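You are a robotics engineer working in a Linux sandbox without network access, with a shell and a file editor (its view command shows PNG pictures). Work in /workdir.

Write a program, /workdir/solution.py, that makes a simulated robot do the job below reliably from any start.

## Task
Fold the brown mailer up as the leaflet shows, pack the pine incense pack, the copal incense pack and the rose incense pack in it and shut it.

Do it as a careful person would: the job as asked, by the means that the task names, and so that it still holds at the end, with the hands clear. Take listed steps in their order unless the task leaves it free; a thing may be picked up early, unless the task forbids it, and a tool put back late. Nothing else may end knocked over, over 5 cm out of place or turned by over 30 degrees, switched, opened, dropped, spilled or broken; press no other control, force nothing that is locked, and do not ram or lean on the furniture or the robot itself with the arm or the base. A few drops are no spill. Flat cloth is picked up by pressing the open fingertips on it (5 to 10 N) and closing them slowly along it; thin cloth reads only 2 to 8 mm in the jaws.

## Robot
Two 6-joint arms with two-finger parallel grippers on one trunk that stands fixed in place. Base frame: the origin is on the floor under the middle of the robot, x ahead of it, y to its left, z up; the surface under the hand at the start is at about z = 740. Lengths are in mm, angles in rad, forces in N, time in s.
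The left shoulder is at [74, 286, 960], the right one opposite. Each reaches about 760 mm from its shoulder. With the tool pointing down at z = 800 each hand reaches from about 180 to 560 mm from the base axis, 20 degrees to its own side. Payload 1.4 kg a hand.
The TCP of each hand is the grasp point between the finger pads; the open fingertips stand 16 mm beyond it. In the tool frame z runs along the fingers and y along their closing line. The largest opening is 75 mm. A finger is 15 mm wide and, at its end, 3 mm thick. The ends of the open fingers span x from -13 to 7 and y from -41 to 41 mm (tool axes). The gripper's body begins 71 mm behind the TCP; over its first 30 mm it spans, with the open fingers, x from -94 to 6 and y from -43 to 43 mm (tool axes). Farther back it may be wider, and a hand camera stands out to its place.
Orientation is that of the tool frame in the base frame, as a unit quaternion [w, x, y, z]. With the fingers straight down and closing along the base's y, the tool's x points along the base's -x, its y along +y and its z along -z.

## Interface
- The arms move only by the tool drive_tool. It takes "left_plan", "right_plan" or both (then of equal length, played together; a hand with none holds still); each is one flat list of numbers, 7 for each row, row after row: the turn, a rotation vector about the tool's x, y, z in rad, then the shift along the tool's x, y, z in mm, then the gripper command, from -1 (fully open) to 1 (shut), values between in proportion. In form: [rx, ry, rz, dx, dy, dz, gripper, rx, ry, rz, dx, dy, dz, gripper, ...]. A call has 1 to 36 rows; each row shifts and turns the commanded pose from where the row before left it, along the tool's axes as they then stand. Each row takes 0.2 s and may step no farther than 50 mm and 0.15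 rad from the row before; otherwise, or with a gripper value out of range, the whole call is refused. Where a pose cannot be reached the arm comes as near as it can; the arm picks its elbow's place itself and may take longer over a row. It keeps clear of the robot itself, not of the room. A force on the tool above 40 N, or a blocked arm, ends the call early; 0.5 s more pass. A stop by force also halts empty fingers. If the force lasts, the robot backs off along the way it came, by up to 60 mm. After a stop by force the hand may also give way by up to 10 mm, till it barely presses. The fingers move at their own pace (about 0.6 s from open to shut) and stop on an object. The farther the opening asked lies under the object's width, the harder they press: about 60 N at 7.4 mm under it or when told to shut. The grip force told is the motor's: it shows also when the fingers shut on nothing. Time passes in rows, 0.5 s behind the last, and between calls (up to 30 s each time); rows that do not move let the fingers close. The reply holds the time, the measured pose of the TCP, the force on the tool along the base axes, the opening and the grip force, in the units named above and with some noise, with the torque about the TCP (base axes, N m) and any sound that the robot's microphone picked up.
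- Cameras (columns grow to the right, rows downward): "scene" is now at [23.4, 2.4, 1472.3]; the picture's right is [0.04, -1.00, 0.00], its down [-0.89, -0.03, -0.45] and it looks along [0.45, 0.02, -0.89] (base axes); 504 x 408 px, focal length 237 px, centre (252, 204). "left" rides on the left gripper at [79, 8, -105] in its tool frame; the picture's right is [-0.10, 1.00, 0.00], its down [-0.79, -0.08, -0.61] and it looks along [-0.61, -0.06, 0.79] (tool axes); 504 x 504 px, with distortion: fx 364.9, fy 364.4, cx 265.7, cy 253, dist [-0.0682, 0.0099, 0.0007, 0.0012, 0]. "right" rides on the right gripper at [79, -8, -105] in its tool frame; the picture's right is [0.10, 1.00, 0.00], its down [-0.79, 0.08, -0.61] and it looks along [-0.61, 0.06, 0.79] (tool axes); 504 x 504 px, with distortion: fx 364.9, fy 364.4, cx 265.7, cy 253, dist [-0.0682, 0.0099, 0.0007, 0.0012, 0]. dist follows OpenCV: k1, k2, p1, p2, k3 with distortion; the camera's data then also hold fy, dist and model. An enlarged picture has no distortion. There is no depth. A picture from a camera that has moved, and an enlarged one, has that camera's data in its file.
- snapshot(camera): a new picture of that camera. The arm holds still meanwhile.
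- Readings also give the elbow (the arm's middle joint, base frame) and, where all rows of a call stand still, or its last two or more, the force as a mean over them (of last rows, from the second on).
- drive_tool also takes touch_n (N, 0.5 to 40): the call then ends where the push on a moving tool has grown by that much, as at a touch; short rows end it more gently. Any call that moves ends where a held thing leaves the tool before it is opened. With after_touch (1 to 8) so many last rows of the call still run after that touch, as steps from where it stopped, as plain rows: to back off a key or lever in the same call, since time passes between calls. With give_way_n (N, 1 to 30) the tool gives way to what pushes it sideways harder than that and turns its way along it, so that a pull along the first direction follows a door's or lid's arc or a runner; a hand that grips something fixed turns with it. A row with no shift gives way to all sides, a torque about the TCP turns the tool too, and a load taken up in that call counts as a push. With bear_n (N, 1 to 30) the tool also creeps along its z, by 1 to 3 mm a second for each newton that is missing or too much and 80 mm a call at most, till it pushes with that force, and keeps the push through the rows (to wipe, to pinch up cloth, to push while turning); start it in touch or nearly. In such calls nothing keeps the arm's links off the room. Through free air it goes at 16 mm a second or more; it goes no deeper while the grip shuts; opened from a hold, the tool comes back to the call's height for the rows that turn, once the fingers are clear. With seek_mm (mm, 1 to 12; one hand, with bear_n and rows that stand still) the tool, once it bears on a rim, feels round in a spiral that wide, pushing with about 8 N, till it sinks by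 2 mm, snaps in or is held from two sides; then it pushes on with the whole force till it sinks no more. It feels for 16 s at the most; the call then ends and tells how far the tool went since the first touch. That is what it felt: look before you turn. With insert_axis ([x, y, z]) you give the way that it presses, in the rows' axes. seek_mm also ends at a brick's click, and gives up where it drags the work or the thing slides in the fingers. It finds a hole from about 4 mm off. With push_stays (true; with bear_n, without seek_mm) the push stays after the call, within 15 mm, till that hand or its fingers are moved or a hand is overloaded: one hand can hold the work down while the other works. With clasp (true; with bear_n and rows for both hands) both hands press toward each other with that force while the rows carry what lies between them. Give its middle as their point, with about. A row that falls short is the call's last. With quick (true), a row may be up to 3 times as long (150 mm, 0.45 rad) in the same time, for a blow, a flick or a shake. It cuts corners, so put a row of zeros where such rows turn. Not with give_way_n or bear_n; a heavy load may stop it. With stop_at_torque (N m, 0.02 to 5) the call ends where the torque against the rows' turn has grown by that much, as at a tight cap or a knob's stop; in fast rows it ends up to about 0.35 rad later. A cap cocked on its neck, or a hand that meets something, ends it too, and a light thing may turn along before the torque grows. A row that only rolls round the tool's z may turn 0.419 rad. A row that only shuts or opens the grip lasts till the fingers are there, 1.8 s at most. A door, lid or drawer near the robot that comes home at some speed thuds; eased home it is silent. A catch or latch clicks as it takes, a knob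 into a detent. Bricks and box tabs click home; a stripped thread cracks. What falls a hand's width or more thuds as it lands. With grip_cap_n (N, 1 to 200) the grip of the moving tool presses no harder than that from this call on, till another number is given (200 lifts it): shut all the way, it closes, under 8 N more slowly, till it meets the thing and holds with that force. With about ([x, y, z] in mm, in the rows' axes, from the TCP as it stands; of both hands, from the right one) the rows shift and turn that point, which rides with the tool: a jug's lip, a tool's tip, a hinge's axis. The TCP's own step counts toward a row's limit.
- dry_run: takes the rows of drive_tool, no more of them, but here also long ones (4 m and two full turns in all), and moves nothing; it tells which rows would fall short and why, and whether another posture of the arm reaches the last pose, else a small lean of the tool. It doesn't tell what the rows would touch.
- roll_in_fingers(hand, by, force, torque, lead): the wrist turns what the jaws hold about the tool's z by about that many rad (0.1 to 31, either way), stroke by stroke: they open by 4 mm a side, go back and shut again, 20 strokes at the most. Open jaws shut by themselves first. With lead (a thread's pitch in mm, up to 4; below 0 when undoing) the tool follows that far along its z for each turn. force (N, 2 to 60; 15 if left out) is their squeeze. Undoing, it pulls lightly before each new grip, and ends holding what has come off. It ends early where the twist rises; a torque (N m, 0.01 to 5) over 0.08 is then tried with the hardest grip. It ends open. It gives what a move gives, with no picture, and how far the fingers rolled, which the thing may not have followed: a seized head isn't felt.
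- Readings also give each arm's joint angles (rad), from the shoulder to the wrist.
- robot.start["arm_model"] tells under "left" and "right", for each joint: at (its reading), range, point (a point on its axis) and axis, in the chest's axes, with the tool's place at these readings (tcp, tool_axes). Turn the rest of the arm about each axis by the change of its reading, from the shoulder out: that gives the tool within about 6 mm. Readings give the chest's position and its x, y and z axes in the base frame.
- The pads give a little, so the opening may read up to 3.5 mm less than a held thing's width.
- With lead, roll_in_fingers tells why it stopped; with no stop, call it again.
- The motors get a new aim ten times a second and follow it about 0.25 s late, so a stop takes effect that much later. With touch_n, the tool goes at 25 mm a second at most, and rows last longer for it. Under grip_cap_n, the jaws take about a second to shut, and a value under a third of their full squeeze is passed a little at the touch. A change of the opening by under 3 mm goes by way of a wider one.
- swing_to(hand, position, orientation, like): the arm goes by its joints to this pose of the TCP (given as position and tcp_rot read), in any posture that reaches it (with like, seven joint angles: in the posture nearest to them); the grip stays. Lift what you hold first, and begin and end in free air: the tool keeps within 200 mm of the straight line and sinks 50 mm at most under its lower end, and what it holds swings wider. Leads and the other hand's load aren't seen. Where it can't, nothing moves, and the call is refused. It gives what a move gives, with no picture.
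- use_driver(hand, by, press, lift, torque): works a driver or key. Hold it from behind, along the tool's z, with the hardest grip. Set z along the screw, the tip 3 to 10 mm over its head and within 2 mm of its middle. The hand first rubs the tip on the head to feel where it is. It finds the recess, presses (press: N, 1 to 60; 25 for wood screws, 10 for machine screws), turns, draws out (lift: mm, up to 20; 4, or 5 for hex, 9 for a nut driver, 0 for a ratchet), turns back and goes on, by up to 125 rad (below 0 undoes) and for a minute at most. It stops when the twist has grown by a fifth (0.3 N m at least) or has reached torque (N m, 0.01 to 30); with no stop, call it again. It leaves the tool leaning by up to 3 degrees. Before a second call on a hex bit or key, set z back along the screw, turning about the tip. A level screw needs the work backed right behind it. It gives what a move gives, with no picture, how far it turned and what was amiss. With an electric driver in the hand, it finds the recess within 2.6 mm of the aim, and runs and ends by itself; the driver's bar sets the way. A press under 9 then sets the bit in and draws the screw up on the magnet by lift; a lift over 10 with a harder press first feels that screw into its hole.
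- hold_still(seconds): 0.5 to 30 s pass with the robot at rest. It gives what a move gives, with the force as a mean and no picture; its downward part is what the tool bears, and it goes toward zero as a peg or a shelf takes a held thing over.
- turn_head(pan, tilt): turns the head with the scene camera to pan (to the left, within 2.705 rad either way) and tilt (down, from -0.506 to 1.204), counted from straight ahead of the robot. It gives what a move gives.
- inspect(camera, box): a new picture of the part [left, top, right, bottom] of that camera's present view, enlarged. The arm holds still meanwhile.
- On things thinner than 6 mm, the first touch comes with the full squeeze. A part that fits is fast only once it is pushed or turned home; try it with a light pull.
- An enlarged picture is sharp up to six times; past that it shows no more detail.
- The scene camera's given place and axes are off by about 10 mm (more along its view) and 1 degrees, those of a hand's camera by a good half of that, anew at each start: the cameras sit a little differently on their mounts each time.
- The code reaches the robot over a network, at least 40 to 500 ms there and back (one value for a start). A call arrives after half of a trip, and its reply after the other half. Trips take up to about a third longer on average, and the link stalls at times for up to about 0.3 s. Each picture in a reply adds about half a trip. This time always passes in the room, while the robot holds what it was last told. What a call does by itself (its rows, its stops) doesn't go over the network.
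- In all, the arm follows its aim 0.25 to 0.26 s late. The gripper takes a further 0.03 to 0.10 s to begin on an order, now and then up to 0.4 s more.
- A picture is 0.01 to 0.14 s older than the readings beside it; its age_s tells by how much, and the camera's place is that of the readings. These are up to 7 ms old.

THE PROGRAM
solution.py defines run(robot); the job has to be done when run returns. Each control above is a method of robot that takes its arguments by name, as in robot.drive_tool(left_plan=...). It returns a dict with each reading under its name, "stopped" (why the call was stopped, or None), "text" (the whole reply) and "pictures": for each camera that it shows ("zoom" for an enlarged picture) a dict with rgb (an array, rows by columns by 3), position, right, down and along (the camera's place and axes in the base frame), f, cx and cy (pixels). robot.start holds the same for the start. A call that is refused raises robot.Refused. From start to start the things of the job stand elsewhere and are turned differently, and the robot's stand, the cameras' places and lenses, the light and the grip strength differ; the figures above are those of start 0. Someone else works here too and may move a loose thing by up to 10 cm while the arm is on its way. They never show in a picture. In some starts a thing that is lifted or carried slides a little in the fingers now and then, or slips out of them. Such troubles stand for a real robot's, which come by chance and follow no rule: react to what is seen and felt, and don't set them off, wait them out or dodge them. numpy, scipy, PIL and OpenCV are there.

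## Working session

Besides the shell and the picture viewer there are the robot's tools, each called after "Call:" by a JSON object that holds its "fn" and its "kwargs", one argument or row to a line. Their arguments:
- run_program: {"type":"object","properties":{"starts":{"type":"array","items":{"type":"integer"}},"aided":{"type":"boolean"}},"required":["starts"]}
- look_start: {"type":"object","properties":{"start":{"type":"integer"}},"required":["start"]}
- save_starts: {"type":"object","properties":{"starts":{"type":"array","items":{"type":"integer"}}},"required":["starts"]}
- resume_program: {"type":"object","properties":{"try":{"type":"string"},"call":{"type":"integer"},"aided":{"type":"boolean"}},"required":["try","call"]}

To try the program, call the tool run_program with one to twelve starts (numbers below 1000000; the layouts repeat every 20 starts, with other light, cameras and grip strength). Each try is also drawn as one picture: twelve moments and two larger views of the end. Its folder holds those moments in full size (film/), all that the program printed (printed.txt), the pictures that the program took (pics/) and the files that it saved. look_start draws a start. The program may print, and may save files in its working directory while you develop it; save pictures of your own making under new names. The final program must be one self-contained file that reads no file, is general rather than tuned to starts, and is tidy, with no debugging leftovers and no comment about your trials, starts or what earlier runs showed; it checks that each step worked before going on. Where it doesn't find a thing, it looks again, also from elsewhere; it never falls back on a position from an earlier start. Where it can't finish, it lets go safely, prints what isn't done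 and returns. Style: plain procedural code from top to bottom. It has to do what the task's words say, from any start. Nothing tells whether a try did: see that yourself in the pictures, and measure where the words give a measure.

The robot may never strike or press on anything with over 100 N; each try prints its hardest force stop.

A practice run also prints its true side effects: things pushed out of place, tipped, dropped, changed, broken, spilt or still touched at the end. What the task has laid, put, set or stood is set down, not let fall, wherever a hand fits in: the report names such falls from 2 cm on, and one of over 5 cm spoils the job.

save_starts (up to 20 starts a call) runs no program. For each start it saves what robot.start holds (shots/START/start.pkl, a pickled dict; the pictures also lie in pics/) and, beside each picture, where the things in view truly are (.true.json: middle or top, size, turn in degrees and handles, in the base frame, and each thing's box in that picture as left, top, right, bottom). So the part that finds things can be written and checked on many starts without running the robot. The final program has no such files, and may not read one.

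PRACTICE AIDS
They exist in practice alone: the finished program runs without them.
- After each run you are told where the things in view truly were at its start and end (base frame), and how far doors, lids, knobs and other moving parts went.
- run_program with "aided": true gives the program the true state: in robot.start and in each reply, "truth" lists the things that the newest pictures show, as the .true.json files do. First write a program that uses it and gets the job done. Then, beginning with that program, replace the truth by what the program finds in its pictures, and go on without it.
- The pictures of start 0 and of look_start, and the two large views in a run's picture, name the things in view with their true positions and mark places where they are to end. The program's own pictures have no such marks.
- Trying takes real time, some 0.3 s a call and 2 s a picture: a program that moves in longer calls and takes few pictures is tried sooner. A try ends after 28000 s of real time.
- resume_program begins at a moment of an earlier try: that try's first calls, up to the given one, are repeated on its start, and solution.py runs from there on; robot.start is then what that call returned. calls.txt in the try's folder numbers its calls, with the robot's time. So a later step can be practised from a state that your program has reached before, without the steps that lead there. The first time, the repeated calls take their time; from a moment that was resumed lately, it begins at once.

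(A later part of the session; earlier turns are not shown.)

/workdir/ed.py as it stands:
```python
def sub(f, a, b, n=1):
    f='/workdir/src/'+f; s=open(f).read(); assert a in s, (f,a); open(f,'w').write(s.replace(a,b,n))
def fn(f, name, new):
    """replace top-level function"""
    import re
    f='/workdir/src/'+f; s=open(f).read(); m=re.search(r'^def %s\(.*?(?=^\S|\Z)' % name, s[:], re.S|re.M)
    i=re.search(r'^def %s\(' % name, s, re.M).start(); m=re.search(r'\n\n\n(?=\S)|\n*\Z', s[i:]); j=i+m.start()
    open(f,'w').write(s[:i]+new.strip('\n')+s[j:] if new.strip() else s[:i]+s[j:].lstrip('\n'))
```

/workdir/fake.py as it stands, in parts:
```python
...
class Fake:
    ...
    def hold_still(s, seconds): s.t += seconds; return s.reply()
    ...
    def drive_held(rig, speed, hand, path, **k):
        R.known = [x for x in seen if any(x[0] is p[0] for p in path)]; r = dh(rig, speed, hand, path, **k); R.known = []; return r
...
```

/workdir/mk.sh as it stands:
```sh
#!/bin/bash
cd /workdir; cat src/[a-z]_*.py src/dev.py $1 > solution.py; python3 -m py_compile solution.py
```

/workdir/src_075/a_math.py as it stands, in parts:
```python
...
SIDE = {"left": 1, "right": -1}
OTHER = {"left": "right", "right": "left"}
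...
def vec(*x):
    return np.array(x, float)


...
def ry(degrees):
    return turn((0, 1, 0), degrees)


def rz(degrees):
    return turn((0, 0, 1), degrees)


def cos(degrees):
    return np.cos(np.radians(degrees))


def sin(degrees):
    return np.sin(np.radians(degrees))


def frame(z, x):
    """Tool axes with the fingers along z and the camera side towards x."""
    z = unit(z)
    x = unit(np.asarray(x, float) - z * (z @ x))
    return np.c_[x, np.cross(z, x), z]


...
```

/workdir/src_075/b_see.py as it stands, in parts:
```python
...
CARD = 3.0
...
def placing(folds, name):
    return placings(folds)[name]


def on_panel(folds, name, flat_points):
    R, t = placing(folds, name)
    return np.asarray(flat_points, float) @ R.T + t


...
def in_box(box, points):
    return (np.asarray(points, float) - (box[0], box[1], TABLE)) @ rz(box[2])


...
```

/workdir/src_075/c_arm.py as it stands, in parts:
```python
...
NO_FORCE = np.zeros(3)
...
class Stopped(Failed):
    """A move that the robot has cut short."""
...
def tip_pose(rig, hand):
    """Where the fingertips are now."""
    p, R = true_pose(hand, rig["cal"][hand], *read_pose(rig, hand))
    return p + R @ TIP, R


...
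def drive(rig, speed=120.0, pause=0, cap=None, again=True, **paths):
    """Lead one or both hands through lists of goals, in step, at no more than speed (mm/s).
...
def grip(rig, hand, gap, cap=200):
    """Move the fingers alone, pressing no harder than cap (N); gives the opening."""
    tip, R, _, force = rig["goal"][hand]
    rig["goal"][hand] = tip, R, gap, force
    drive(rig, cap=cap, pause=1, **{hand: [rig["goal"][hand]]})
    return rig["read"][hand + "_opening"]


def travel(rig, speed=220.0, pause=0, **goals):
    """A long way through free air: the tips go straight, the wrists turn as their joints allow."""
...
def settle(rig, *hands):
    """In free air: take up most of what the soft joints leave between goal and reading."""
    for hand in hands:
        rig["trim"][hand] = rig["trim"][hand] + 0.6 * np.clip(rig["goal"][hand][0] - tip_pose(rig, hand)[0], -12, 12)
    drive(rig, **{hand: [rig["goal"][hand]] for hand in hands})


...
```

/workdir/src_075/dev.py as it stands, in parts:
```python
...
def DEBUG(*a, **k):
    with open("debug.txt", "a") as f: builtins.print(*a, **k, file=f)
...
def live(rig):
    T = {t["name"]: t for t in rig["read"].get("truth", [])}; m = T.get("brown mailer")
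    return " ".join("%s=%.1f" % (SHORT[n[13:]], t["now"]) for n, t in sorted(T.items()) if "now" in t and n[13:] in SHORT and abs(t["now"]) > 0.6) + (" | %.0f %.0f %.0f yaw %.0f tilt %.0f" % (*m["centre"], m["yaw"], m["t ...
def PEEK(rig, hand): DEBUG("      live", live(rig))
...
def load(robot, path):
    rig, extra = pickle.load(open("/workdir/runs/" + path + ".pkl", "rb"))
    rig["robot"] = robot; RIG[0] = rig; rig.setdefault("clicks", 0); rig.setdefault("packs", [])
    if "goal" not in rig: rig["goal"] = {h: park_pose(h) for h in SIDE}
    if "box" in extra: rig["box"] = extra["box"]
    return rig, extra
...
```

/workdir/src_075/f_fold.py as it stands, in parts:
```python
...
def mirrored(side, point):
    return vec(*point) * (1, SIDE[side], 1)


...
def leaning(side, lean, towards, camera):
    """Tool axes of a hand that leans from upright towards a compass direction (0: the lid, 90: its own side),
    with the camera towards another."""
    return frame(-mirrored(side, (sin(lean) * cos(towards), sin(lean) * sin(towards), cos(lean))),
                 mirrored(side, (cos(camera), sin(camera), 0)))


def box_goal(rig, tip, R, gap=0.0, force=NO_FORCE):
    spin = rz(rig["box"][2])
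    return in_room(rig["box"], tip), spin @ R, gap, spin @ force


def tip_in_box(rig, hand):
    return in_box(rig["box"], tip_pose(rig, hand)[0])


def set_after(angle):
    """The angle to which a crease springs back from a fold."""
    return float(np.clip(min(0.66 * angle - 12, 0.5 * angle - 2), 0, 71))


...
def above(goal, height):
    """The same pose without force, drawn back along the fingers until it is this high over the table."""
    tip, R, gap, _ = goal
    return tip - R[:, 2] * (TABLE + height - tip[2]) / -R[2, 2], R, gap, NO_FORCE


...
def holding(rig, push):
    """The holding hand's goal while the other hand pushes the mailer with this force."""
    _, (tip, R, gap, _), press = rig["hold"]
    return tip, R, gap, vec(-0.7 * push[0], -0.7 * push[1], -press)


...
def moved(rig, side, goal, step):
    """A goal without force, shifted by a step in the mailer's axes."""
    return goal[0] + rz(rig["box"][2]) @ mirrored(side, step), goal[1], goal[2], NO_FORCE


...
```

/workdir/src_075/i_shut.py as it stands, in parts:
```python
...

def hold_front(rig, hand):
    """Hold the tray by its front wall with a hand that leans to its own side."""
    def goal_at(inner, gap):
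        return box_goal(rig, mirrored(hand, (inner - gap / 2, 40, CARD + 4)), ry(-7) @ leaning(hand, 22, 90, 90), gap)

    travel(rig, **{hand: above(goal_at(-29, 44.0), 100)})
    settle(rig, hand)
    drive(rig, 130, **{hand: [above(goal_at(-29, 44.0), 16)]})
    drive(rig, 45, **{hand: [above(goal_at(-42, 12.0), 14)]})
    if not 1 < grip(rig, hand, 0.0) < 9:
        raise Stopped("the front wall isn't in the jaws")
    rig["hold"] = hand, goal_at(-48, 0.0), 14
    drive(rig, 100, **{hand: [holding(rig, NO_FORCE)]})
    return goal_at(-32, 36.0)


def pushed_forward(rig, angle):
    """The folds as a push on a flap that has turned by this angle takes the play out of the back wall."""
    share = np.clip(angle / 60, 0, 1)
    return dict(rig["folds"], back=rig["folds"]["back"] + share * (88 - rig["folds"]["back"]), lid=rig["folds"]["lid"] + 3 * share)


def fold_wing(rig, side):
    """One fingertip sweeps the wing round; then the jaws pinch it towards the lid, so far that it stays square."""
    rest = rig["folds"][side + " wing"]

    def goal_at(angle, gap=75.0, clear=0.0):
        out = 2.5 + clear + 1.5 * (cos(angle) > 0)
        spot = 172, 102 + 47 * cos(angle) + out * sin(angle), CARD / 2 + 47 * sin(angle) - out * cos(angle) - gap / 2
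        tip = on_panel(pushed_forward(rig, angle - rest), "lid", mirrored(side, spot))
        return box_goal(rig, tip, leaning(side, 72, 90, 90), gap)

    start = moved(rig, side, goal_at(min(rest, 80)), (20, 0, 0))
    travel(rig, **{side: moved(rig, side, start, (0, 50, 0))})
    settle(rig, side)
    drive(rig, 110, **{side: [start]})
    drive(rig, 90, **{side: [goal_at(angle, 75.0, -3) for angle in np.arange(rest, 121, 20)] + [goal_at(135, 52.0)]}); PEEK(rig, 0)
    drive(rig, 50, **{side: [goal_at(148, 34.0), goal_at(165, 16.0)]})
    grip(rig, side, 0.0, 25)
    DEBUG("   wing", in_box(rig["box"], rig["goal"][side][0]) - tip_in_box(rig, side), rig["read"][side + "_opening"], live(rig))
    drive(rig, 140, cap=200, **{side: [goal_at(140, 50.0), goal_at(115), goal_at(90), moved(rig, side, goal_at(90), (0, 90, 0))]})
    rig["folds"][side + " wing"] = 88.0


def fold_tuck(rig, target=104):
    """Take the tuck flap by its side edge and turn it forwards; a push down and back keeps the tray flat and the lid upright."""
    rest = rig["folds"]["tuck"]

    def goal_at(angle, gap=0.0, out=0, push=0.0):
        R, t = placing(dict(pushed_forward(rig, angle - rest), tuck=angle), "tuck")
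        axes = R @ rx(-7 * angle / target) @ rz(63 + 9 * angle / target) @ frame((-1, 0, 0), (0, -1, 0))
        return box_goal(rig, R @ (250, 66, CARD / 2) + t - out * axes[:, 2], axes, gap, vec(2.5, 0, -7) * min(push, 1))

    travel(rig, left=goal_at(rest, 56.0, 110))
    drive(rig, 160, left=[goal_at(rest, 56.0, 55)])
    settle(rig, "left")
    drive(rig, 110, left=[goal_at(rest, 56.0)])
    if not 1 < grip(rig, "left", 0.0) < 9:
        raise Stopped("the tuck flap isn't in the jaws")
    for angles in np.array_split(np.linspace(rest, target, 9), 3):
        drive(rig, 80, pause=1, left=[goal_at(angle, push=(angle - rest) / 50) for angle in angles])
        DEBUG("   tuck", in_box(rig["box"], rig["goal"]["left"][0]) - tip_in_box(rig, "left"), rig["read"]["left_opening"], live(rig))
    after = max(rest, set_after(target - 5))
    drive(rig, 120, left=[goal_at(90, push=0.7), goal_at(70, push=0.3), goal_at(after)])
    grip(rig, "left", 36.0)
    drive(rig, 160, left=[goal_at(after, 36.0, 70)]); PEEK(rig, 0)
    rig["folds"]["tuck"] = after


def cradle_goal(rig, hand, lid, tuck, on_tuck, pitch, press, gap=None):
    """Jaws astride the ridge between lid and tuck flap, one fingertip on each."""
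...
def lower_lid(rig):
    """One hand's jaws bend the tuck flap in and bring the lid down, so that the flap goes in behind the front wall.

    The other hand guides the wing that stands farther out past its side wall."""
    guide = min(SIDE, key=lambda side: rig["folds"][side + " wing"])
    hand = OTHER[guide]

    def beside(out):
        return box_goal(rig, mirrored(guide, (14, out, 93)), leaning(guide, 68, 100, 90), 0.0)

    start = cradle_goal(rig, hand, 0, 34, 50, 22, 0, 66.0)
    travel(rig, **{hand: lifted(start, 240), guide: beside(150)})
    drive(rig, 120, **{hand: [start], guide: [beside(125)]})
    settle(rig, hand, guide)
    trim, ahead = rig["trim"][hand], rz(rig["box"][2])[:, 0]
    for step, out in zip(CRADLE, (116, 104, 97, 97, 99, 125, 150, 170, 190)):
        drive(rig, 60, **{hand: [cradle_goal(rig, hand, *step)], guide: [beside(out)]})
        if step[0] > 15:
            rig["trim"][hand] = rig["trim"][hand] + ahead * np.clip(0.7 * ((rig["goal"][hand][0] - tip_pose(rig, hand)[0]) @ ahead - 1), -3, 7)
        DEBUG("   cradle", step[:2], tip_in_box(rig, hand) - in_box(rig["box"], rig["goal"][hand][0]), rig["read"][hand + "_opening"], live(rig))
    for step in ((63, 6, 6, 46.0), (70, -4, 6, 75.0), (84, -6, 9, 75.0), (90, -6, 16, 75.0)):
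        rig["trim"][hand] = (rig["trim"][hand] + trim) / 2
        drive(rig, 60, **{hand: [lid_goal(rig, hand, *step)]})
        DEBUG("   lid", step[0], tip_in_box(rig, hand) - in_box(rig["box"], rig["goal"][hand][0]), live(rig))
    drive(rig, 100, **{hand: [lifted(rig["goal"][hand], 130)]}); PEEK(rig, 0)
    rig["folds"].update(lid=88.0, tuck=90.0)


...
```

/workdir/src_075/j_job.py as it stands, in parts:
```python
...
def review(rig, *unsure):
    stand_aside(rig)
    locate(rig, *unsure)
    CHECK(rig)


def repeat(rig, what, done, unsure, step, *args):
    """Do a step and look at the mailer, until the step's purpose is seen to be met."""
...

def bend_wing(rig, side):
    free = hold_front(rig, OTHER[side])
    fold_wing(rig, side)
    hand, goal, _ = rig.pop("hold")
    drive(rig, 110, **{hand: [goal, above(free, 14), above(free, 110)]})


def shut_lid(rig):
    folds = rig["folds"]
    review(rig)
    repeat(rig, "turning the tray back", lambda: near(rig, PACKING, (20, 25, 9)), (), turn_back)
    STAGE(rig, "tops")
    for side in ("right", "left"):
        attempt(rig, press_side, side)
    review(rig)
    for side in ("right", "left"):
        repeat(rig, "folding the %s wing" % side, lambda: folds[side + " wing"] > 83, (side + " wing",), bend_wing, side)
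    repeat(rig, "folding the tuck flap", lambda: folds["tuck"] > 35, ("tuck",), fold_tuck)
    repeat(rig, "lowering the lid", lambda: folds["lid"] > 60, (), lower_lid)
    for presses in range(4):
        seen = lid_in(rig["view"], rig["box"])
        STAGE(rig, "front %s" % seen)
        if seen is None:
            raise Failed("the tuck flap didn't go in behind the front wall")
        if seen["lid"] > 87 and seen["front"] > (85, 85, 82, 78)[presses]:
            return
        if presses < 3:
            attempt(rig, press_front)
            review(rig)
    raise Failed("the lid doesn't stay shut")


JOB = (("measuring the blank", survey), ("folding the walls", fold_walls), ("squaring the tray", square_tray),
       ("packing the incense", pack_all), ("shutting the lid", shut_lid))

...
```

```bash
cd /workdir && cat > p1.py <<'EOF'
from ed import *
fn('i_shut.py','hold_front','''
def front_hold(rig, hand, middle, gap):
    """Jaws astride the upper half of the front wall; the hand leans away from the wings and the tuck flap."""
    return box_goal(rig, mirrored(hand, (middle, 45, 40)), ry(-8) @ leaning(hand, 26, 90, 90), gap)


def with_front_held(rig, hand, fold, *args):
    """One hand holds the tray by its front wall while the other folds a flap."""
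    over = front_hold(rig, hand, -54, 40.0)
    travel(rig, **{hand: above(over, 105)})
    settle(rig, hand)
    drive(rig, 130, **{hand: [over]})
    if not 1 < grip(rig, hand, 0.0) < 9:
        raise Stopped("the front wall isn't in the jaws")
    rig["hold"] = hand, front_hold(rig, hand, -53, 0.0), 10
    drive(rig, 100, **{hand: [holding(rig, NO_FORCE)]})
    fold(rig, *args)
    free = front_hold(rig, hand, -54, 22.0)
    drive(rig, 110, **{hand: [rig.pop("hold")[1], free, above(free, 88), moved(rig, hand, above(free, 110), (-30, 20, 0))]})
''')
fn('i_shut.py','fold_wing','''
def fold_wing(rig, side):
    """One fingertip sweeps the wing round and the jaws pinch it towards the lid, so far that it stays square.

    Then they follow it back, the other fingertip behind the lid, since a wing that snaps back comes to rest too far out."""
    rest = rig["folds"][side + " wing"]

    def goal_at(angle, slack=75.0, clear=0.0, push=0.0):
        out = 2.5 + clear + 1.5 * (cos(angle) > 0)
        ahead = CARD / 2 + 45 * sin(angle) - out * cos(angle)
        gap = np.clip(ahead + slack, 0, 75)
        spot = 170, 102 + 45 * cos(angle) + out * sin(angle), ahead - gap / 2
        tip = on_panel(pushed_forward(rig, 60 if push else angle - rest), "lid", mirrored(side, spot))
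        return box_goal(rig, tip, leaning(side, 72, 90, 90), gap, vec(-push, 0, 0))

    start = moved(rig, side, goal_at(min(rest, 80), 80), (20, 0, 0))
    travel(rig, **{side: moved(rig, side, start, (0, 50, 0))})
    settle(rig, side)
    drive(rig, 110, **{side: [start]})
    drive(rig, 90, **{side: [goal_at(angle, 80, -3) for angle in np.arange(rest, 116, 19)] + [goal_at(130, 12)]}); PEEK(rig, 0)
    drive_held(rig, 50, side, [goal_at(146, 2, push=1), goal_at(165, 0, push=2)])
    grip(rig, side, 0.0, 25)
    DEBUG("   wing", in_box(rig["box"], rig["goal"][side][0]) - tip_in_box(rig, side), rig["read"][side + "_opening"], live(rig))
    drive_held(rig, 60, side, [goal_at(angle, 0, push=push) for angle, push in ((155, 2), (135, 2), (115, 1.5), (100, 0.5))], cap=200)
    DEBUG("   wing back", in_box(rig["box"], rig["goal"][side][0]) - tip_in_box(rig, side), rig["read"][side + "_opening"], live(rig))
    drive(rig, 40, **{side: [goal_at(78, 6, push=0.1)]})
    drive(rig, 200, **{side: [moved(rig, side, rig["goal"][side], (0, 90, 0))]}); PEEK(rig, 0)
    rig["folds"][side + " wing"] = 88.0
''')
fn('i_shut.py','fold_tuck','''
def fold_tuck(rig, target=110):
    """Take the tuck flap by its side edge and turn it forwards, drawing the lid back meanwhile so that its crease doesn't give.

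    Afterwards the lid takes the back wall upright again."""
    folds = rig["folds"]
    rest, after = folds["tuck"], max(folds["tuck"], set_after(target - 4))

    def goal_at(angle, back, lid=0.0, pull=0.0, gap=0.0, out=0):
        R, t = placing(dict(folds, back=back, lid=lid, tuck=angle), "tuck")
        axes = R @ rz(83) @ frame((-1, 0, 0), (0, 1, 0))
        return box_goal(rig, R @ (240, 72, CARD / 2) + t - out * axes[:, 2], axes, gap, vec(pull, 0, 0))

    found = rest, folds["back"], folds["lid"]
    travel(rig, left=goal_at(*found, gap=56.0, out=100))
    drive(rig, 160, left=[goal_at(*found, gap=56.0, out=50)])
    settle(rig, "left")
    drive(rig, 110, left=[goal_at(*found, gap=56.0)])
    if not 1 < grip(rig, "left", 0.0) < 9:
        raise Stopped("the tuck flap isn't in the jaws")
    for angles in np.array_split(np.linspace(rest, target, 9), 3):
        drive_held(rig, 80, "left", [goal_at(angle, 80, 0, 2.5 * angle / target) for angle in angles], pause=1)
        DEBUG("   tuck", in_box(rig["box"], rig["goal"]["left"][0]) - tip_in_box(rig, "left"), rig["read"]["left_opening"], live(rig))
    drive_held(rig, 120, "left", [goal_at(80, 80, 0, 1), goal_at(after, 82)])
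    drive_held(rig, 60, "left", [goal_at(after, 91, 6, -2)], pause=1)
    DEBUG("   upright", in_box(rig["box"], rig["goal"]["left"][0]) - tip_in_box(rig, "left"), rig["read"]["left_opening"], live(rig))
    drive_held(rig, 60, "left", [goal_at(after, 91, 2)])
    grip(rig, "left", 30.0)
    drive(rig, 160, left=[goal_at(after, 91, 2, gap=30.0, out=70)]); PEEK(rig, 0)
    folds.update(tuck=after, back=90.0, lid=0.0)
''')
sub('i_shut.py','''        if step[0] > 15:
            rig["trim"][hand] = rig["trim"][hand] + ahead * np.clip(0.7 * ((rig["goal"][hand][0] - tip_pose(rig, hand)[0]) @ ahead - 1), -3, 7)
''','')
sub('i_shut.py','''    trim, ahead = rig["trim"][hand], rz(rig["box"][2])[:, 0]
''','')
sub('i_shut.py','''        rig["trim"][hand] = (rig["trim"][hand] + trim) / 2
''','')
sub('i_shut.py','cradle_goal(rig, hand, 0, 34, 50, 22, 0, 66.0)','cradle_goal(rig, hand, 0, 42, 50, 22, 0, 66.0)')
fn('j_job.py','bend_wing','')
sub('j_job.py','(side + " wing",), bend_wing, side)','(side + " wing",),\n               with_front_held, OTHER[side], fold_wing, side)')
sub('j_job.py','("tuck",), fold_tuck)','("tuck",), with_front_held, "right", fold_tuck)')
EOF
python3 p1.py; diff <(sed -n '/^def lower_lid/,/^def press_front/p' src_074/i_shut.py) <(sed -n '/^def lower_lid/,/^def press_front/p' src/i_shut.py); ./mk.sh ef.py && python3 fake.py 300 -20 0 0 2>&1 | sed -n '/== tops/,$p' | head -50
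```

```text
11c11
<     start = cradle_goal(rig, hand, 0, 34, 50, 22, 0, 66.0)
---
>     start = cradle_goal(rig, hand, 0, 42, 50, 22, 0, 66.0)
== tops 489
  ?? travel:628 press_side:1700 | rpanel 1 rail/tuck @9/13
== folding the right wing 511
  ?? fold_wing:1752 with_front_held:1722 | rpanel 2 finger52/right wing @3/4
  ?? grip:616 fold_wing:1753 | rpanel 2 rail/right wing @0/2
  ?? fold_wing:1755 with_front_held:1722 | rpanel 2 finger52/right wing @0/6
  ?? fold_wing:1758 with_front_held:1722 | rreach 5 J6 @2/3
  ?? with_front_held:1724 attempt:1875 | rreach 5 J6 @0/9
  ?? stand_aside:996 review:1882 | rreach 5 J6 @0/2
== folding the left wing 542
  ?? travel:628 fold_wing:1748 | lreach -2 J4 @14/15
  ?? fold_wing:1749 with_front_held:1722 | lreach -2 J4 @0/1
  ?? fold_wing:1752 with_front_held:1722 | lpanel 2 finger73/left wing @3/4
  ?? grip:616 fold_wing:1753 | lpanel 2 rail/left wing @0/2
  ?? fold_wing:1755 with_front_held:1722 | lpanel 2 finger73/left wing @0/6
  ?? fold_wing:1758 with_front_held:1722 | lreach -9 J6 @2/3
  ?? with_front_held:1724 attempt:1875 | lreach -9 J6 @0/9
  ?? stand_aside:996 review:1882 | lreach -9 J6 @0/2
  ?? travel:628 stand_aside:997 | lreach 0 J6 @0/16
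== folding the tuck flap 572
  ?? travel:628 fold_tuck:1775 | lreach -28 J6 @16/17
  ?? fold_tuck:1776 with_front_held:1722 | lreach -16 J6 @0/2
  ?? fold_tuck:1789 with_front_held:1722 | lreach -52 J6 @2/3
  ?? with_front_held:1724 attempt:1875 | lreach -52 J6 @0/9
  ?? stand_aside:996 review:1882 | lreach -50 J6 @0/2
  ?? travel:628 stand_aside:997 | lreach -26 J6 @0/29
== lowering the lid 614
  ?? lower_lid:1831 attempt:1875 | rpanel 0 finger59/tuck @1/2
  ?? lower_lid:1831 attempt:1875 | lreach -0 J6 @1/2
  ?? lower_lid:1834 attempt:1875 | lreach -0 J6 @0/4; rpanel -1 rail/tuck @3/4
  ?? lower_lid:1834 attempt:1875 | lreach -0 J6 @0/3; rpanel -5 rail/tuck @2/3
  ?? stand_aside:996 review:1882 | lreach -0 J6 @0/5
== front {'lid': 92, 'front': 81} 644
== front {'lid': 92, 'front': 90} 670
fake ok, 670 s, 365 calls
```

```bash
cd /workdir && cat > p1.py <<'EOF'
from ed import *
sub('i_shut.py','axes = R @ rz(83) @ frame((-1, 0, 0), (0, 1, 0))','axes = R @ rz(83 - out / 4) @ frame((-1, 0, 0), (0, 1, 0))')
sub('i_shut.py','R @ (240, 72, CARD / 2) + t - out * axes[:, 2]','R @ (240, 72 + out, CARD / 2) + t')
sub('i_shut.py','gap=56.0, out=100','gap=56.0, out=90')
sub('i_shut.py','gap=30.0, out=70','gap=30.0, out=60')
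sub('i_shut.py','rig["goal"][side], (0, 90, 0))]}); PEEK','rig["goal"][side], (0, 55, 0))]}); PEEK')
s=open('src/dev.py').read()
s+='''
def resume_rig(robot, *paths):
    def far(path):
        old = pickle.load(open("/workdir/runs/" + path + ".pkl", "rb"))[0]["read"]
        return abs(old["time"] - robot.start["time"]) + sum(np.linalg.norm(np.array(old[h + "_position"]) - robot.start[h + "_position"]) for h in SIDE)
    path = min(paths, key=far); rig = load(robot, path)[0]; DEBUG("resumed", path, far(path)); robot.calls = int(path[-3:]) + 1
    rig["read"] = robot.hold_still(seconds=0.5); rig.setdefault("view", None)
    return rig
'''
open('src/dev.py','w').write(s)
sub('j_job.py','''def shut_lid(rig):
    folds = rig["folds"]
    review(rig)''','''def bend_flaps(rig):
    folds = rig["folds"]
    review(rig)''')
sub('j_job.py','''    repeat(rig, "lowering the lid"''','''

def shut_lid(rig):
    folds = rig["folds"]
    repeat(rig, "lowering the lid"''')
sub('j_job.py','("shutting the lid", shut_lid))','("folding the wings and the tuck flap", bend_flaps), ("shutting the lid", shut_lid))')
EOF
python3 p1.py; ./mk.sh ef.py && python3 fake.py 300 -20 0 0 2>&1 | sed -n '/== folding the tuck/,/== lower/p' | head; grep -H "== folding the right wing" runs/075_start{132,105,136,122,131,137}/debug.txt | awk '!s[$1]++'; cat > er.py <<'EOF'
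def main(robot):
    rig = resume_rig(robot, "075_start132/s409", "075_start136/s394", "075_start122/s380")
    folds = rig["folds"]; review(rig)
    for side in ("right", "left"):
        repeat(rig, "folding the %s wing" % side, lambda: folds[side + " wing"] > 83, (side + " wing",), with_front_held, OTHER[side], fold_wing, side)
    repeat(rig, "folding the tuck flap", lambda: folds["tuck"] > 35, ("tuck",), with_front_held, "right", fold_tuck)
    shut_lid(rig)
EOF
./mk.sh er.py
```

```text
== folding the tuck flap 572
  ?? fold_tuck:1782 with_front_held:1722 | lreach 5 J5 @2/10
  ?? fold_tuck:1782 with_front_held:1722 | lreach -15 J4 @8/10
== lowering the lid 611
runs/075_start132/debug.txt:== folding the right wing 684s call 409
runs/075_start136/debug.txt:== folding the right wing 667s call 394
runs/075_start122/debug.txt:== folding the right wing 654s call 380
runs/075_start131/debug.txt:== folding the right wing 797s call 436
runs/075_start137/debug.txt:== folding the right wing 850s call 463
grep: runs/075_start105/debug.txt: No such file or directory
```

Call:
{"fn": "resume_program", "kwargs": {
  "try": "075_start132",
  "call": 409,
  "aided": true
}}

```text
start 132: the program ran to its end; ended at 849 s after 95 calls; force stops 0; side effects: none; picture: runs/076_start132/film.png
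truly, at the start (base frame, mm): brown mailer middle [238.0, -99.0, 741.0], turned -86.0 degrees; pine incense pack middle [351.0, 266.0, 748.0], turned -86.0 degrees; brown mailer inside top [242.0, -99.0, 743.0], turned -86.0 degrees; copal incense pack middle [463.0, -283.0, 748.0], turned -71.0 degrees; rose incense pack middle [450.0, -368.0, 748.0], turned -91.0 degrees; brown mailer left back ear middle [309.0, 38.0, 741.0], turned to 0.0 degrees (shut 90.0, open 0.0); brown mailer left outer wall middle [227.0, 50.0, 741.0], turned to -0.0 degrees (shut 90.0, open 0.0); brown mailer left wall top middle [224.0, 88.0, 741.0], turned to -0.0 degrees (shut 90.0, open 0.0); brown mailer back wall middle [321.0, -93.0, 741.0], turned to -0.0 degrees (shut 90.0, open 0.0); brown mailer left inner wall middle [221.0, 126.0, 741.0], turned to -0.0 degrees (shut 90.0, open 0.0); brown mailer left lid wing middle [391.0, 41.0, 741.0], turned to 0.0 degrees (shut 90.0, open 0.0); brown mailer lid middle [402.0, -86.0, 741.0], turned to -0.0 degrees (shut 90.0, open 0.0); brown mailer front wall middle [155.0, -105.0, 741.0], turned to -0.0 degrees (shut 90.0, open 0.0); brown mailer right wall top middle [252.0, -286.0, 741.0], turned to -0.0 degrees (shut 90.0, open 0.0); brown mailer right inner wall middle [255.0, -324.0, 741.0], turned to -0.0 degrees (shut 90.0, open 0.0); brown mailer right outer wall middle [249.0, -247.0, 741.0], turned to -0.0 degrees (shut 90.0, open 0.0)
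truly, at the end (base frame, mm): brown mailer middle [381.0, -2.0, 741.0], turned -93.0 degrees; pine incense pack middle [386.0, -6.0, 751.0], turned 178.0 degrees; brown mailer inside top [385.0, -2.0, 743.0], turned -93.0 degrees; copal incense pack middle [381.0, -9.0, 767.0], turned -3.0 degrees; rose incense pack middle [377.0, -9.0, 783.0], turned -3.0 degrees; brown mailer right wall top middle [376.0, -112.0, 813.0], turned to 79.3 degrees (shut 90.0, open 0.0); mould wall middle [327.0, -555.0, 763.0], turned -90.0 degrees; mould wall middle [358.0, -555.0, 763.0], turned -90.0 degrees; mould wall middle [296.0, -555.0, 763.0], turned -90.0 degrees; brown mailer left wall top middle [387.0, 108.0, 813.0], turned to 81.1 degrees (shut 90.0, open 0.0); rammer middle [396.0, -555.0, 771.0], turned -90.0 degrees; mould wall middle [265.0, -555.0, 763.0], turned -90.0 degrees; brown mailer right outer wall middle [376.0, -115.0, 777.0], turned to 89.7 degrees (shut 90.0, open 0.0); brown mailer right front ear middle [347.0, -111.0, 777.0], turned to 89.4 degrees (shut 90.0, open 0.0); parts rack middle [370.0, -555.0, 749.0], turned -90.0 degrees; brown mailer left outer wall middle [387.0, 111.0, 777.0], turned to 89.7 degrees (shut 90.0, open 0.0)
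truly, parts that move: brown mailer left back ear turns from 90 (shut) to 0 (open) degrees: 0 at the start, -0.3 to 120.9 on the way, 89.4 at the end; brown mailer left outer wall turns from 90 (shut) to 0 (open) degrees: -0 at the start, -0.2 to 90.2 on the way, 89.7 at the end; brown mailer left wall top turns from 90 (shut) to 0 (open) degrees: -0 at the start, -1.8 to 91.9 on the way, 81.1 at the end; brown mailer back wall turns from 90 (shut) to 0 (open) degrees: -0 at the start, -0.5 to 106.3 on the way, 90.9 at the end; brown mailer left inner wall turns from 90 (shut) to 0 (open) degrees: -0 at the start, -0 to 148.6 on the way, 98.2 at the end; brown mailer left lid wing turns from 90 (shut) to 0 (open) degrees: 0 at the start, 0 to 172 on the way, 92 at the end; brown mailer lid turns from 90 (shut) to 0 (open) degrees: -0 at the start, -3.7 to 92.3 on the way, 92 at the end; brown mailer front wall turns from 90 (shut) to 0 (open) degrees: -0 at the start, -0 to 110.4 on the way, 85.6 at the end
```

```bash
cd /workdir && cat > dl.sh <<'EOF'
#!/bin/bash
# dl.sh RUN [from-pattern]
sed -E 's/ (L|R)(fe|be|i|o|t)=[0-9.]+//g; s/np.float64//g' runs/$1/debug.txt | sed -n "/${2:-.}/,\$p" | cut -c1-170
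EOF
chmod +x dl.sh; ./dl.sh 076_start132; cat runs/076_start132/printed.txt
```

```text
resumed 075_start132/s409 0.8788760745355275
   locate [ 0.1 -0.   0.1] {'back': 89, 'lid': 1} missed 0.000
   true | 380 -5 741 yaw -93 tilt 0 | mine [379.3  -6.8  -2.9]
== folding the right wing 686s call 412
      live F=81.3 LID=0.8 Rw=124.1 | 380 -5 741 yaw -92 tilt 0
   wing [-4.5  4.9  2.5] 7.5 F=81.6 LID=3.2 Rw=172.0 | 380 -5 742 yaw -92 tilt 0
   wing back [-2.3 -2.7  2.6] 46.3 F=81.4 Rw=107.6 | 380 -6 741 yaw -93 tilt 0
      live B=88.2 F=81.4 Rw=91.3 | 380 -6 741 yaw -93 tilt 0
   locate [-0.3 -1.6 -0.4] {'right wing': 92, 'back': 88, 'lid': 1} missed 0.000
   true Rw=91.3 | 380 -6 741 yaw -93 tilt 0 | mine [379.1  -8.4  -3.3]
== folding the left wing 718s call 430
      live F=81.9 Lw=125.3 LID=1.6 | 378 -6 741 yaw -94 tilt 0
   wing [-3.1 -6.4  6.1] 7.4 F=82.0 Lw=172.0 LID=3.9 | 378 -6 741 yaw -93 tilt 0
   wing back [1.4 3.1 3.2] 46.7 F=82.1 Lw=108.8 | 377 -5 741 yaw -92 tilt 0
      live B=86.9 F=82.1 Lw=92.2 Rw=91.2 | 377 -5 741 yaw -92 tilt 0
   locate [-3.2  1.5  0.5] {'left wing': 92, 'back': 88, 'lid': 1} missed 0.001
   true Lw=92.2 Rw=91.2 | 377 -5 741 yaw -93 tilt 0 | mine [375.9  -6.9  -2.8]
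== folding the tuck flap 750s call 448
   tuck [5.4 1.3 1. ] 2.1 B=79.9 F=81.7 Lw=92.1 LID=4.5 Rw=91.2 TUCK=18.4 | 375 -4 741 yaw -93 tilt 0
   tuck [ 0.7  1.2 -0.6] 2.2 B=79.6 F=81.7 Lw=92.1 LID=2.4 TUCK=64.1 | 376 -4 741 yaw -93 tilt 0
   tuck [ 0.8  3.  -4.5] 2.9 B=79.5 F=81.6 Lw=92.1 LID=6.4 TUCK=101.2 | 379 -5 742 yaw -95 tilt 0
   upright [ 0.2  2.  -0. ] 2.2 F=82.1 Lw=92.1 LID=9.6 Rw=91.2 TUCK=49.3 | 376 -3 742 yaw -93 tilt 0
      live B=88.5 F=82.1 Lw=92.1 LID=1.3 Rw=91.2 | 375 -3 741 yaw -93 tilt 0
   locate [-0.3  1.1 -0.2] {'tuck': 48, 'back': 90, 'lid': 0} missed 0.000
   true Lw=92.1 Rw=91.2 | 375 -3 741 yaw -93 tilt 0 | mine [375.6  -5.8  -3. ]
== lowering the lid 790s call 470
   cradle (8, 66) [ 5.8 -0.   3.6] 66.2 B=88.4 F=81.6 Lw=92.1 LID=7.9 Rw=91.2 TUCK=66.1 | 375 -3 742 yaw -93 tilt 0
   cradle (14, 82) [4.  0.1 7.3] 66.2 B=90.0 F=81.6 Lw=92.1 LID=12.3 Rw=92.2 TUCK=77.9 | 375 -3 742 yaw -93 tilt 0
   cradle (17, 98) [0.7 0.9 5.6] 66.2 B=91.1 F=81.5 Lw=92.1 LID=14.8 Rw=102.3 TUCK=93.4 | 375 -3 741 yaw -93 tilt 0
   cradle (20, 116) [-1.4  1.5  5.1] 48.0 B=91.1 F=81.5 Lw=92.1 LID=17.6 Rw=103.9 TUCK=110.8 | 375 -3 741 yaw -93 tilt 0
   cradle (27, 119) [-3.4  1.8  1.4] 48.2 B=91.1 F=81.5 Lw=92.1 LID=26.4 Rw=104.5 TUCK=114.4 | 375 -3 741 yaw -93 tilt 0
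   cradle (36, 120) [-9.7  4.9 -5.3] 48.3 B=91.1 F=81.4 Lw=92.1 LID=49.0 Rw=91.3 TUCK=102.3 | 380 -2 741 yaw -93 tilt 0
   cradle (45, 120) [-8.7  5.6 -7.6] 49.3 B=91.1 F=79.7 Lw=92.1 LID=59.2 Rw=91.3 TUCK=102.3 | 380 -2 741 yaw -93 tilt 0
   cradle (53, 119) [-8.5  6.3 -7.5] 49.0 B=91.1 F=79.6 Lw=92.1 LID=66.1 Rw=91.3 TUCK=100.1 | 380 -2 741 yaw -93 tilt 0
   cradle (60, 116) [-6.3  4.5 -8.1] 45.6 B=90.9 F=79.5 Lw=92.0 LID=71.5 Rw=91.2 TUCK=98.7 | 379 -2 741 yaw -93 tilt 0
   lid 63 [-4.3  3.5 -6.4] B=90.9 F=79.5 Lw=92.0 LID=71.6 Rw=91.2 TUCK=98.7 | 379 -2 741 yaw -93 tilt 0
   lid 70 [ 4.   2.4 -2.7] B=90.6 F=79.4 Lw=92.0 LID=71.1 Rw=91.2 TUCK=98.5 | 381 -2 741 yaw -93 tilt 0
   lid 84 [ 5.7  2.9 -8.1] B=90.6 F=79.4 LID=92.3 Rw=91.2 TUCK=87.0 | 381 -2 741 yaw -93 tilt 0
   lid 90 [ 6.2  1.6 -3.8] B=90.6 F=79.4 LID=92.3 Rw=91.2 TUCK=87.0 | 381 -2 741 yaw -93 tilt 0
      live B=90.6 F=79.4 LID=92.3 Rw=91.2 TUCK=87.0 | 381 -2 741 yaw -93 tilt 0
   locate [ 4.   1.2 -0.4] {'back': 89, 'lid': 88} missed 0.002
   true | 381 -2 741 yaw -93 tilt 0 | mine [379.6  -4.6  -3.4]
== front {'front': (79.0), 'lid': (92.0)} 823s call 491
   front [-46.4 -44.3  56.2] [-12.4  57.   70.1] F=89.5 Lw=92.0 LID=92.0 Rw=91.2 TUCK=87.6 | 381 -2 741 yaw -93 tilt 0
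      live F=85.6 Lw=92.0 LID=92.0 TUCK=87.5 | 381 -2 741 yaw -93 tilt 0
   locate [ 0.9 -0.3  0.4] {'back': 89, 'lid': 87} missed 0.000
   true | 381 -2 741 yaw -93 tilt 0 | mine [380.5  -4.9  -3. ]
== front {'front': (86.0), 'lid': (92.0)} 849s call 504
```

```bash
cd /workdir; for s in 100 103 106 109; do echo $s; ./dl.sh 074_start$s "== lowering" | grep "cradle\| lid [0-9]" | sed -E 's/ (L|R)w=[0-9.]+//g' | cut -c1-100; done
```

```text
100
== lowering the lid 857s call 473
   cradle (8, 66) [9.2 0.1 6. ] 65.8 B=88.1 F=86.9 LID=9.8 TUCK=59.5 | 382 -4 742 yaw -101 tilt 0
   cradle (14, 82) [5.9 0.2 8. ] 65.8 B=90.4 F=86.0 LID=13.4 TUCK=73.8 | 382 -4 741 yaw -101 tilt 0
   cradle (17, 98) [ 1.5 -0.4  7.1] 66.1 B=90.6 F=85.3 LID=17.5 TUCK=88.5 | 382 -4 741 yaw -101 tilt
   cradle (20, 116) [-2.8  0.4  7.4] 48.4 B=90.7 F=83.9 LID=18.8 TUCK=105.9 | 382 -4 741 yaw -101 ti
   cradle (27, 119) [-3.1 -0.   2. ] 48.1 B=91.1 F=83.6 LID=25.0 TUCK=114.7 | 382 -4 741 yaw -101 ti
   cradle (36, 120) [-2.9 -0.1  2.9] 47.0 B=91.1 F=83.5 LID=33.7 TUCK=117.4 | 381 -4 741 yaw -101 ti
   cradle (45, 120) [-3.3 -1.3 -0.5] 49.0 B=91.1 F=83.4 LID=44.7 TUCK=117.3 | 381 -4 741 yaw -101 ti
   cradle (53, 119) [-7.9 -0.6 -0.7] 48.7 B=91.1 F=83.2 LID=54.7 TUCK=111.3 | 381 -4 741 yaw -101 ti
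   cradle (60, 116) [-7.7 -1.8 -4.4] 46.1 B=91.1 F=80.5 LID=66.3 TUCK=103.0 | 382 -4 741 yaw -101 ti
   lid 63 [-7.7 -1.7 -4.4] B=91.1 F=80.4 LID=67.6 TUCK=100.4 | 381 -4 741 yaw -101 tilt 0
   lid 70 [ 2.  -1.3 -1.1] B=90.9 F=80.2 LID=65.6 TUCK=100.5 | 382 -4 741 yaw -101 tilt 0
   lid 84 [ 3.  -1.8 -4.3] B=90.9 F=80.2 LID=85.2 TUCK=92.5 | 382 -4 741 yaw -101 tilt 0
   lid 90 [ 3.6 -1.2 -5.2] B=90.9 F=80.2 LID=92.0 TUCK=87.3 | 382 -4 741 yaw -101 tilt 0
103
== lowering the lid 889s call 464
   cradle (8, 66) [7.4 1.  6.7] 65.8 B=87.4 F=86.6 LID=10.1 TUCK=61.2 | 380 8 742 yaw -98 tilt 0
   cradle (14, 82) [3.9 1.1 9.5] 65.8 B=90.6 F=86.5 LID=13.3 TUCK=72.8 | 380 8 741 yaw -98 tilt 0
   cradle (17, 98) [-0.4  0.5 11.6] 65.8 B=91.1 F=86.5 LID=16.0 TUCK=85.5 | 380 8 741 yaw -98 tilt 0
   cradle (20, 116) [-2.6  0.6 10. ] 47.8 B=91.1 F=86.4 LID=17.7 TUCK=105.2 | 380 8 741 yaw -98 tilt
   cradle (27, 119) [-3.1  0.4  1.9] 47.6 B=91.1 F=86.3 LID=26.4 TUCK=114.9 | 380 7 741 yaw -99 tilt
   cradle (36, 120) [-2.3  0.1  4.3] 48.1 B=91.1 F=86.2 LID=33.2 TUCK=114.9 | 380 7 741 yaw -99 tilt
   cradle (45, 120) [-4.7 -0.3 -1.6] 49.3 B=91.1 F=86.0 LID=47.6 TUCK=115.0 | 379 7 741 yaw -99 tilt
   cradle (53, 119) [-7.9 -1.  -8.8] 47.3 B=91.1 F=83.0 LID=66.9 TUCK=105.3 | 382 7 741 yaw -98 tilt
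   cradle (60, 116) [-6.2 -0.1 -8.7] 46.1 B=91.1 F=80.3 LID=70.6 TUCK=103.3 | 382 6 741 yaw -98 tilt
   lid 63 [-4.5 -0.4 -6.6] B=91.1 F=80.3 LID=69.9 TUCK=99.8 | 382 6 741 yaw -98 tilt 0
   lid 70 [ 4.2 -0.2 -3. ] B=90.9 F=80.2 LID=68.8 TUCK=99.9 | 383 6 741 yaw -98 tilt 0
   lid 84 [ 7.  -0.6 -0.3] B=90.9 F=80.2 LID=79.0 TUCK=96.0 | 383 6 741 yaw -98 tilt 0
   lid 90 [ 7.6 -0.4  3.6] B=90.9 F=80.2 LID=79.1 TUCK=96.0 | 383 6 741 yaw -98 tilt 0
106
== lowering the lid 780s call 436
   cradle (8, 66) [ 8.7 -0.2  5.6] 65.8 B=88.8 F=87.8 LID=9.5 TUCK=58.9 | 384 4 741 yaw -99 tilt 0
   cradle (14, 82) [ 5.9 -0.   9.9] 65.8 B=90.7 F=87.7 LID=13.2 TUCK=70.9 | 384 4 742 yaw -99 tilt 0
   cradle (17, 98) [ 0.  -1.3  9. ] 65.8 B=91.1 F=87.6 LID=17.8 TUCK=84.6 | 384 4 741 yaw -99 tilt 0
   cradle (20, 116) [-6.2 -0.9  5.1] 47.9 B=91.1 F=87.6 LID=21.7 TUCK=103.8 | 384 4 741 yaw -99 tilt
   cradle (27, 119) [-5.8 -1.1  1.6] 45.8 B=91.1 F=87.4 LID=29.1 TUCK=111.5 | 384 4 741 yaw -99 tilt
   cradle (36, 120) [-4.8 -1.1 -0. ] 46.9 B=91.1 F=87.3 LID=36.7 TUCK=116.5 | 383 4 741 yaw -99 tilt
   cradle (45, 120) [-5.  -1.5 -0.8] 46.9 B=91.1 F=87.2 LID=46.3 TUCK=117.3 | 383 4 741 yaw -99 tilt
   cradle (53, 119) [-8.1 -2.9 -4.6] 49.0 B=91.1 F=87.1 LID=59.1 TUCK=110.0 | 382 4 741 yaw -99 tilt
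   cradle (60, 116) [-8.2 -1.9 -5.9] 46.5 B=91.1 F=82.0 LID=67.1 TUCK=102.9 | 384 4 741 yaw -99 tilt
   lid 63 [-7.3 -1.7 -4.1] B=91.1 F=79.9 LID=67.3 TUCK=100.1 | 383 4 741 yaw -99 tilt 0
   lid 70 [-0.5 -1.3 -0.8] B=90.9 F=79.9 LID=66.9 TUCK=100.0 | 383 4 741 yaw -99 tilt 0
   lid 84 [ 0.5 -1.5 -4.2] B=90.9 F=79.8 LID=86.3 TUCK=91.7 | 383 4 741 yaw -99 tilt 0
   lid 90 [ 1.1 -1.7 -1.4] B=91.1 F=79.8 LID=86.6 TUCK=91.5 | 383 4 741 yaw -99 tilt 0
109
== lowering the lid 861s call 477
   cradle (8, 66) [ 7.6 -1.4  3.8] 65.9 B=87.4 F=86.9 LID=10.7 TUCK=62.9 | 377 11 741 yaw -99 tilt 0
   cradle (14, 82) [ 2.9 -0.9  7.1] 65.9 B=91.1 F=86.8 LID=13.7 TUCK=74.4 | 377 11 741 yaw -99 tilt 
   cradle (17, 98) [-0.9  0.2  6.4] 65.9 B=91.1 F=86.7 LID=17.7 TUCK=89.3 | 377 11 741 yaw -99 tilt 
   cradle (20, 116) [-5.9  0.3  4.3] 48.3 B=91.1 F=86.7 LID=21.3 TUCK=107.1 | 377 11 741 yaw -99 til
   cradle (27, 119) [-6.2  1.  -2.4] 48.3 B=91.1 F=86.6 LID=30.2 TUCK=114.6 | 377 11 741 yaw -99 til
   cradle (36, 120) [-9.7  2.4 -5.5] 48.3 B=91.1 F=86.6 LID=47.5 TUCK=106.8 | 379 11 741 yaw -99 til
   cradle (45, 120) [-8.1  2.6 -2.7] 50.0 B=91.1 F=86.0 LID=52.6 TUCK=106.9 | 379 11 742 yaw -99 til
   cradle (53, 119) [-10.4   3.4  -9. ] 46.9 B=91.1 F=83.4 LID=68.5 TUCK=102.2 | 379 11 741 yaw -99 
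   cradle (60, 116) [-7.   2.7 -9.6] 46.2 B=91.1 F=80.9 LID=72.0 TUCK=99.5 | 382 11 741 yaw -100 til
   lid 63 [-5.7  2.4 -6.9] B=91.1 F=80.9 LID=72.0 TUCK=99.5 | 382 11 741 yaw -100 tilt 0
   lid 70 [ 2.8  1.4 -4.7] B=91.0 F=80.9 LID=72.9 TUCK=99.1 | 381 11 741 yaw -100 tilt 0
   lid 84 [ 4.7  0.8 -5.8] B=91.0 F=80.9 LID=89.2 TUCK=89.8 | 381 11 741 yaw -100 tilt 0
   lid 90 [ 5.3 -0.2 -3.6] B=91.0 F=80.9 LID=91.9 TUCK=87.5 | 381 11 741 yaw -100 tilt 0
```

```bash
cd /workdir && python3 - <<'EOF'
import pickle,re
for run in ('075_start132','076_start132','074_start100'):
    last={}; print(run)
    for row in pickle.load(open('runs/%s/log.pkl'%run,'rb')):
        d=dict((k,float(v)) for k,v in re.findall(r'(\w+)=([-\d.]+)',row[5]))
        ch={k:v for k,v in d.items() if k in('Lt','Rt','F','B') and abs(v-last.get(k,-9))>1.5}
        last.update(ch)
        if ch and row[1]['time']>380: print('%.0f'%row[1]['time'],' '.join('%s=%.0f'%kv for kv in ch.items()),end=' | ')
    print()
EOF
grep "==" runs/075_start132/debug.txt | tr '\n' ' '
```

```text
075_start132
398 Lt=19 | 400 Lt=41 | 401 Lt=56 | 403 Lt=90 | 458 F=48 Rt=30 | 460 Rt=53 | 462 Rt=60 | 464 Rt=64 | 465 Rt=84 | 468 Rt=82 | 483 F=71 Lt=89 | 488 F=89 Lt=82 Rt=80 | 492 F=87 | 495 F=90 | 503 B=76 | 536 B=91 | 563 F=87 | 566 F=89 | 567 F=87 | 599 F=80 | 670 Rt=84 | 678 Lt=85 | 694 F=82 | 698 B=90 Lt=83 | 703 Rt=82 | 708 B=85 | 767 Rt=81 | 799 F=84 | 821 B=82 | 824 B=80 | 826 B=82 | 850 Lt=82 | 854 B=84 | 857 F=81 | 
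076_start132
686 Rt=83 | 691 B=90 F=80 Lt=83 | 695 F=81 | 731 B=88 | 738 Rt=81 | 770 B=80 | 779 Lt=81 | 782 B=88 | 801 B=91 Rt=79 | 807 F=80 | 839 F=90 | 841 F=86 | 
074_start100
391 Lt=5 | 394 Lt=-2 | 417 B=47 | 419 B=44 | 428 F=50 | 447 F=48 Lt=26 | 449 Lt=33 | 451 Lt=51 | 452 Lt=54 | 455 Lt=69 | 457 Lt=92 | 460 Lt=90 | 512 Rt=26 | 515 Rt=50 | 516 Rt=56 | 518 Rt=60 | 519 Rt=90 | 520 Rt=87 | 522 Rt=83 | 524 Rt=90 | 526 Rt=89 | 543 F=71 | 545 F=86 Lt=81 Rt=81 | 560 B=76 | 576 F=89 | 591 F=91 | 594 B=91 | 622 F=88 | 626 F=86 | 628 F=84 | 678 F=80 | 754 Rt=85 | 762 Lt=85 | 778 F=87 | 783 B=90 | 787 Lt=83 Rt=83 | 792 B=82 | 846 B=83 | 848 B=88 | 868 B=90 | 870 F=84 | 883 F=80 | 914 F=89 | 916 F=85 | 918 F=83 | 
== sliding the blank into reach 126s call 103 == sliding the blank into reach 147s call 114 == raising the back wall 167s call 125 == raising the front wall 235s call 159 == turning the blank straight 270s call 182 == raising the right side 301s call 195 == raising the left side 327s call 208 == folding the left side 353s call 221 == folding the right side 413s call 254 == squaring the walls 473s call 287 == turning the tray back 545s call 327 == pack 0 574s call 343 == pack 1 604s call 361 == pack 2 631s call 379 == tops 662s call 399 == folding the right wing 684s call 409 == folding the right wing 715s call 426 == folding the left wing 746s call 443 == folding the left wing 778s call 460 == folding the tuck flap 808s call 477 == lowering the lid 834s call 490 == front {'front': np.float64(80.0), 'lid': np.float64(73.0)} 865s call 510 == front None 891s call 524 
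```

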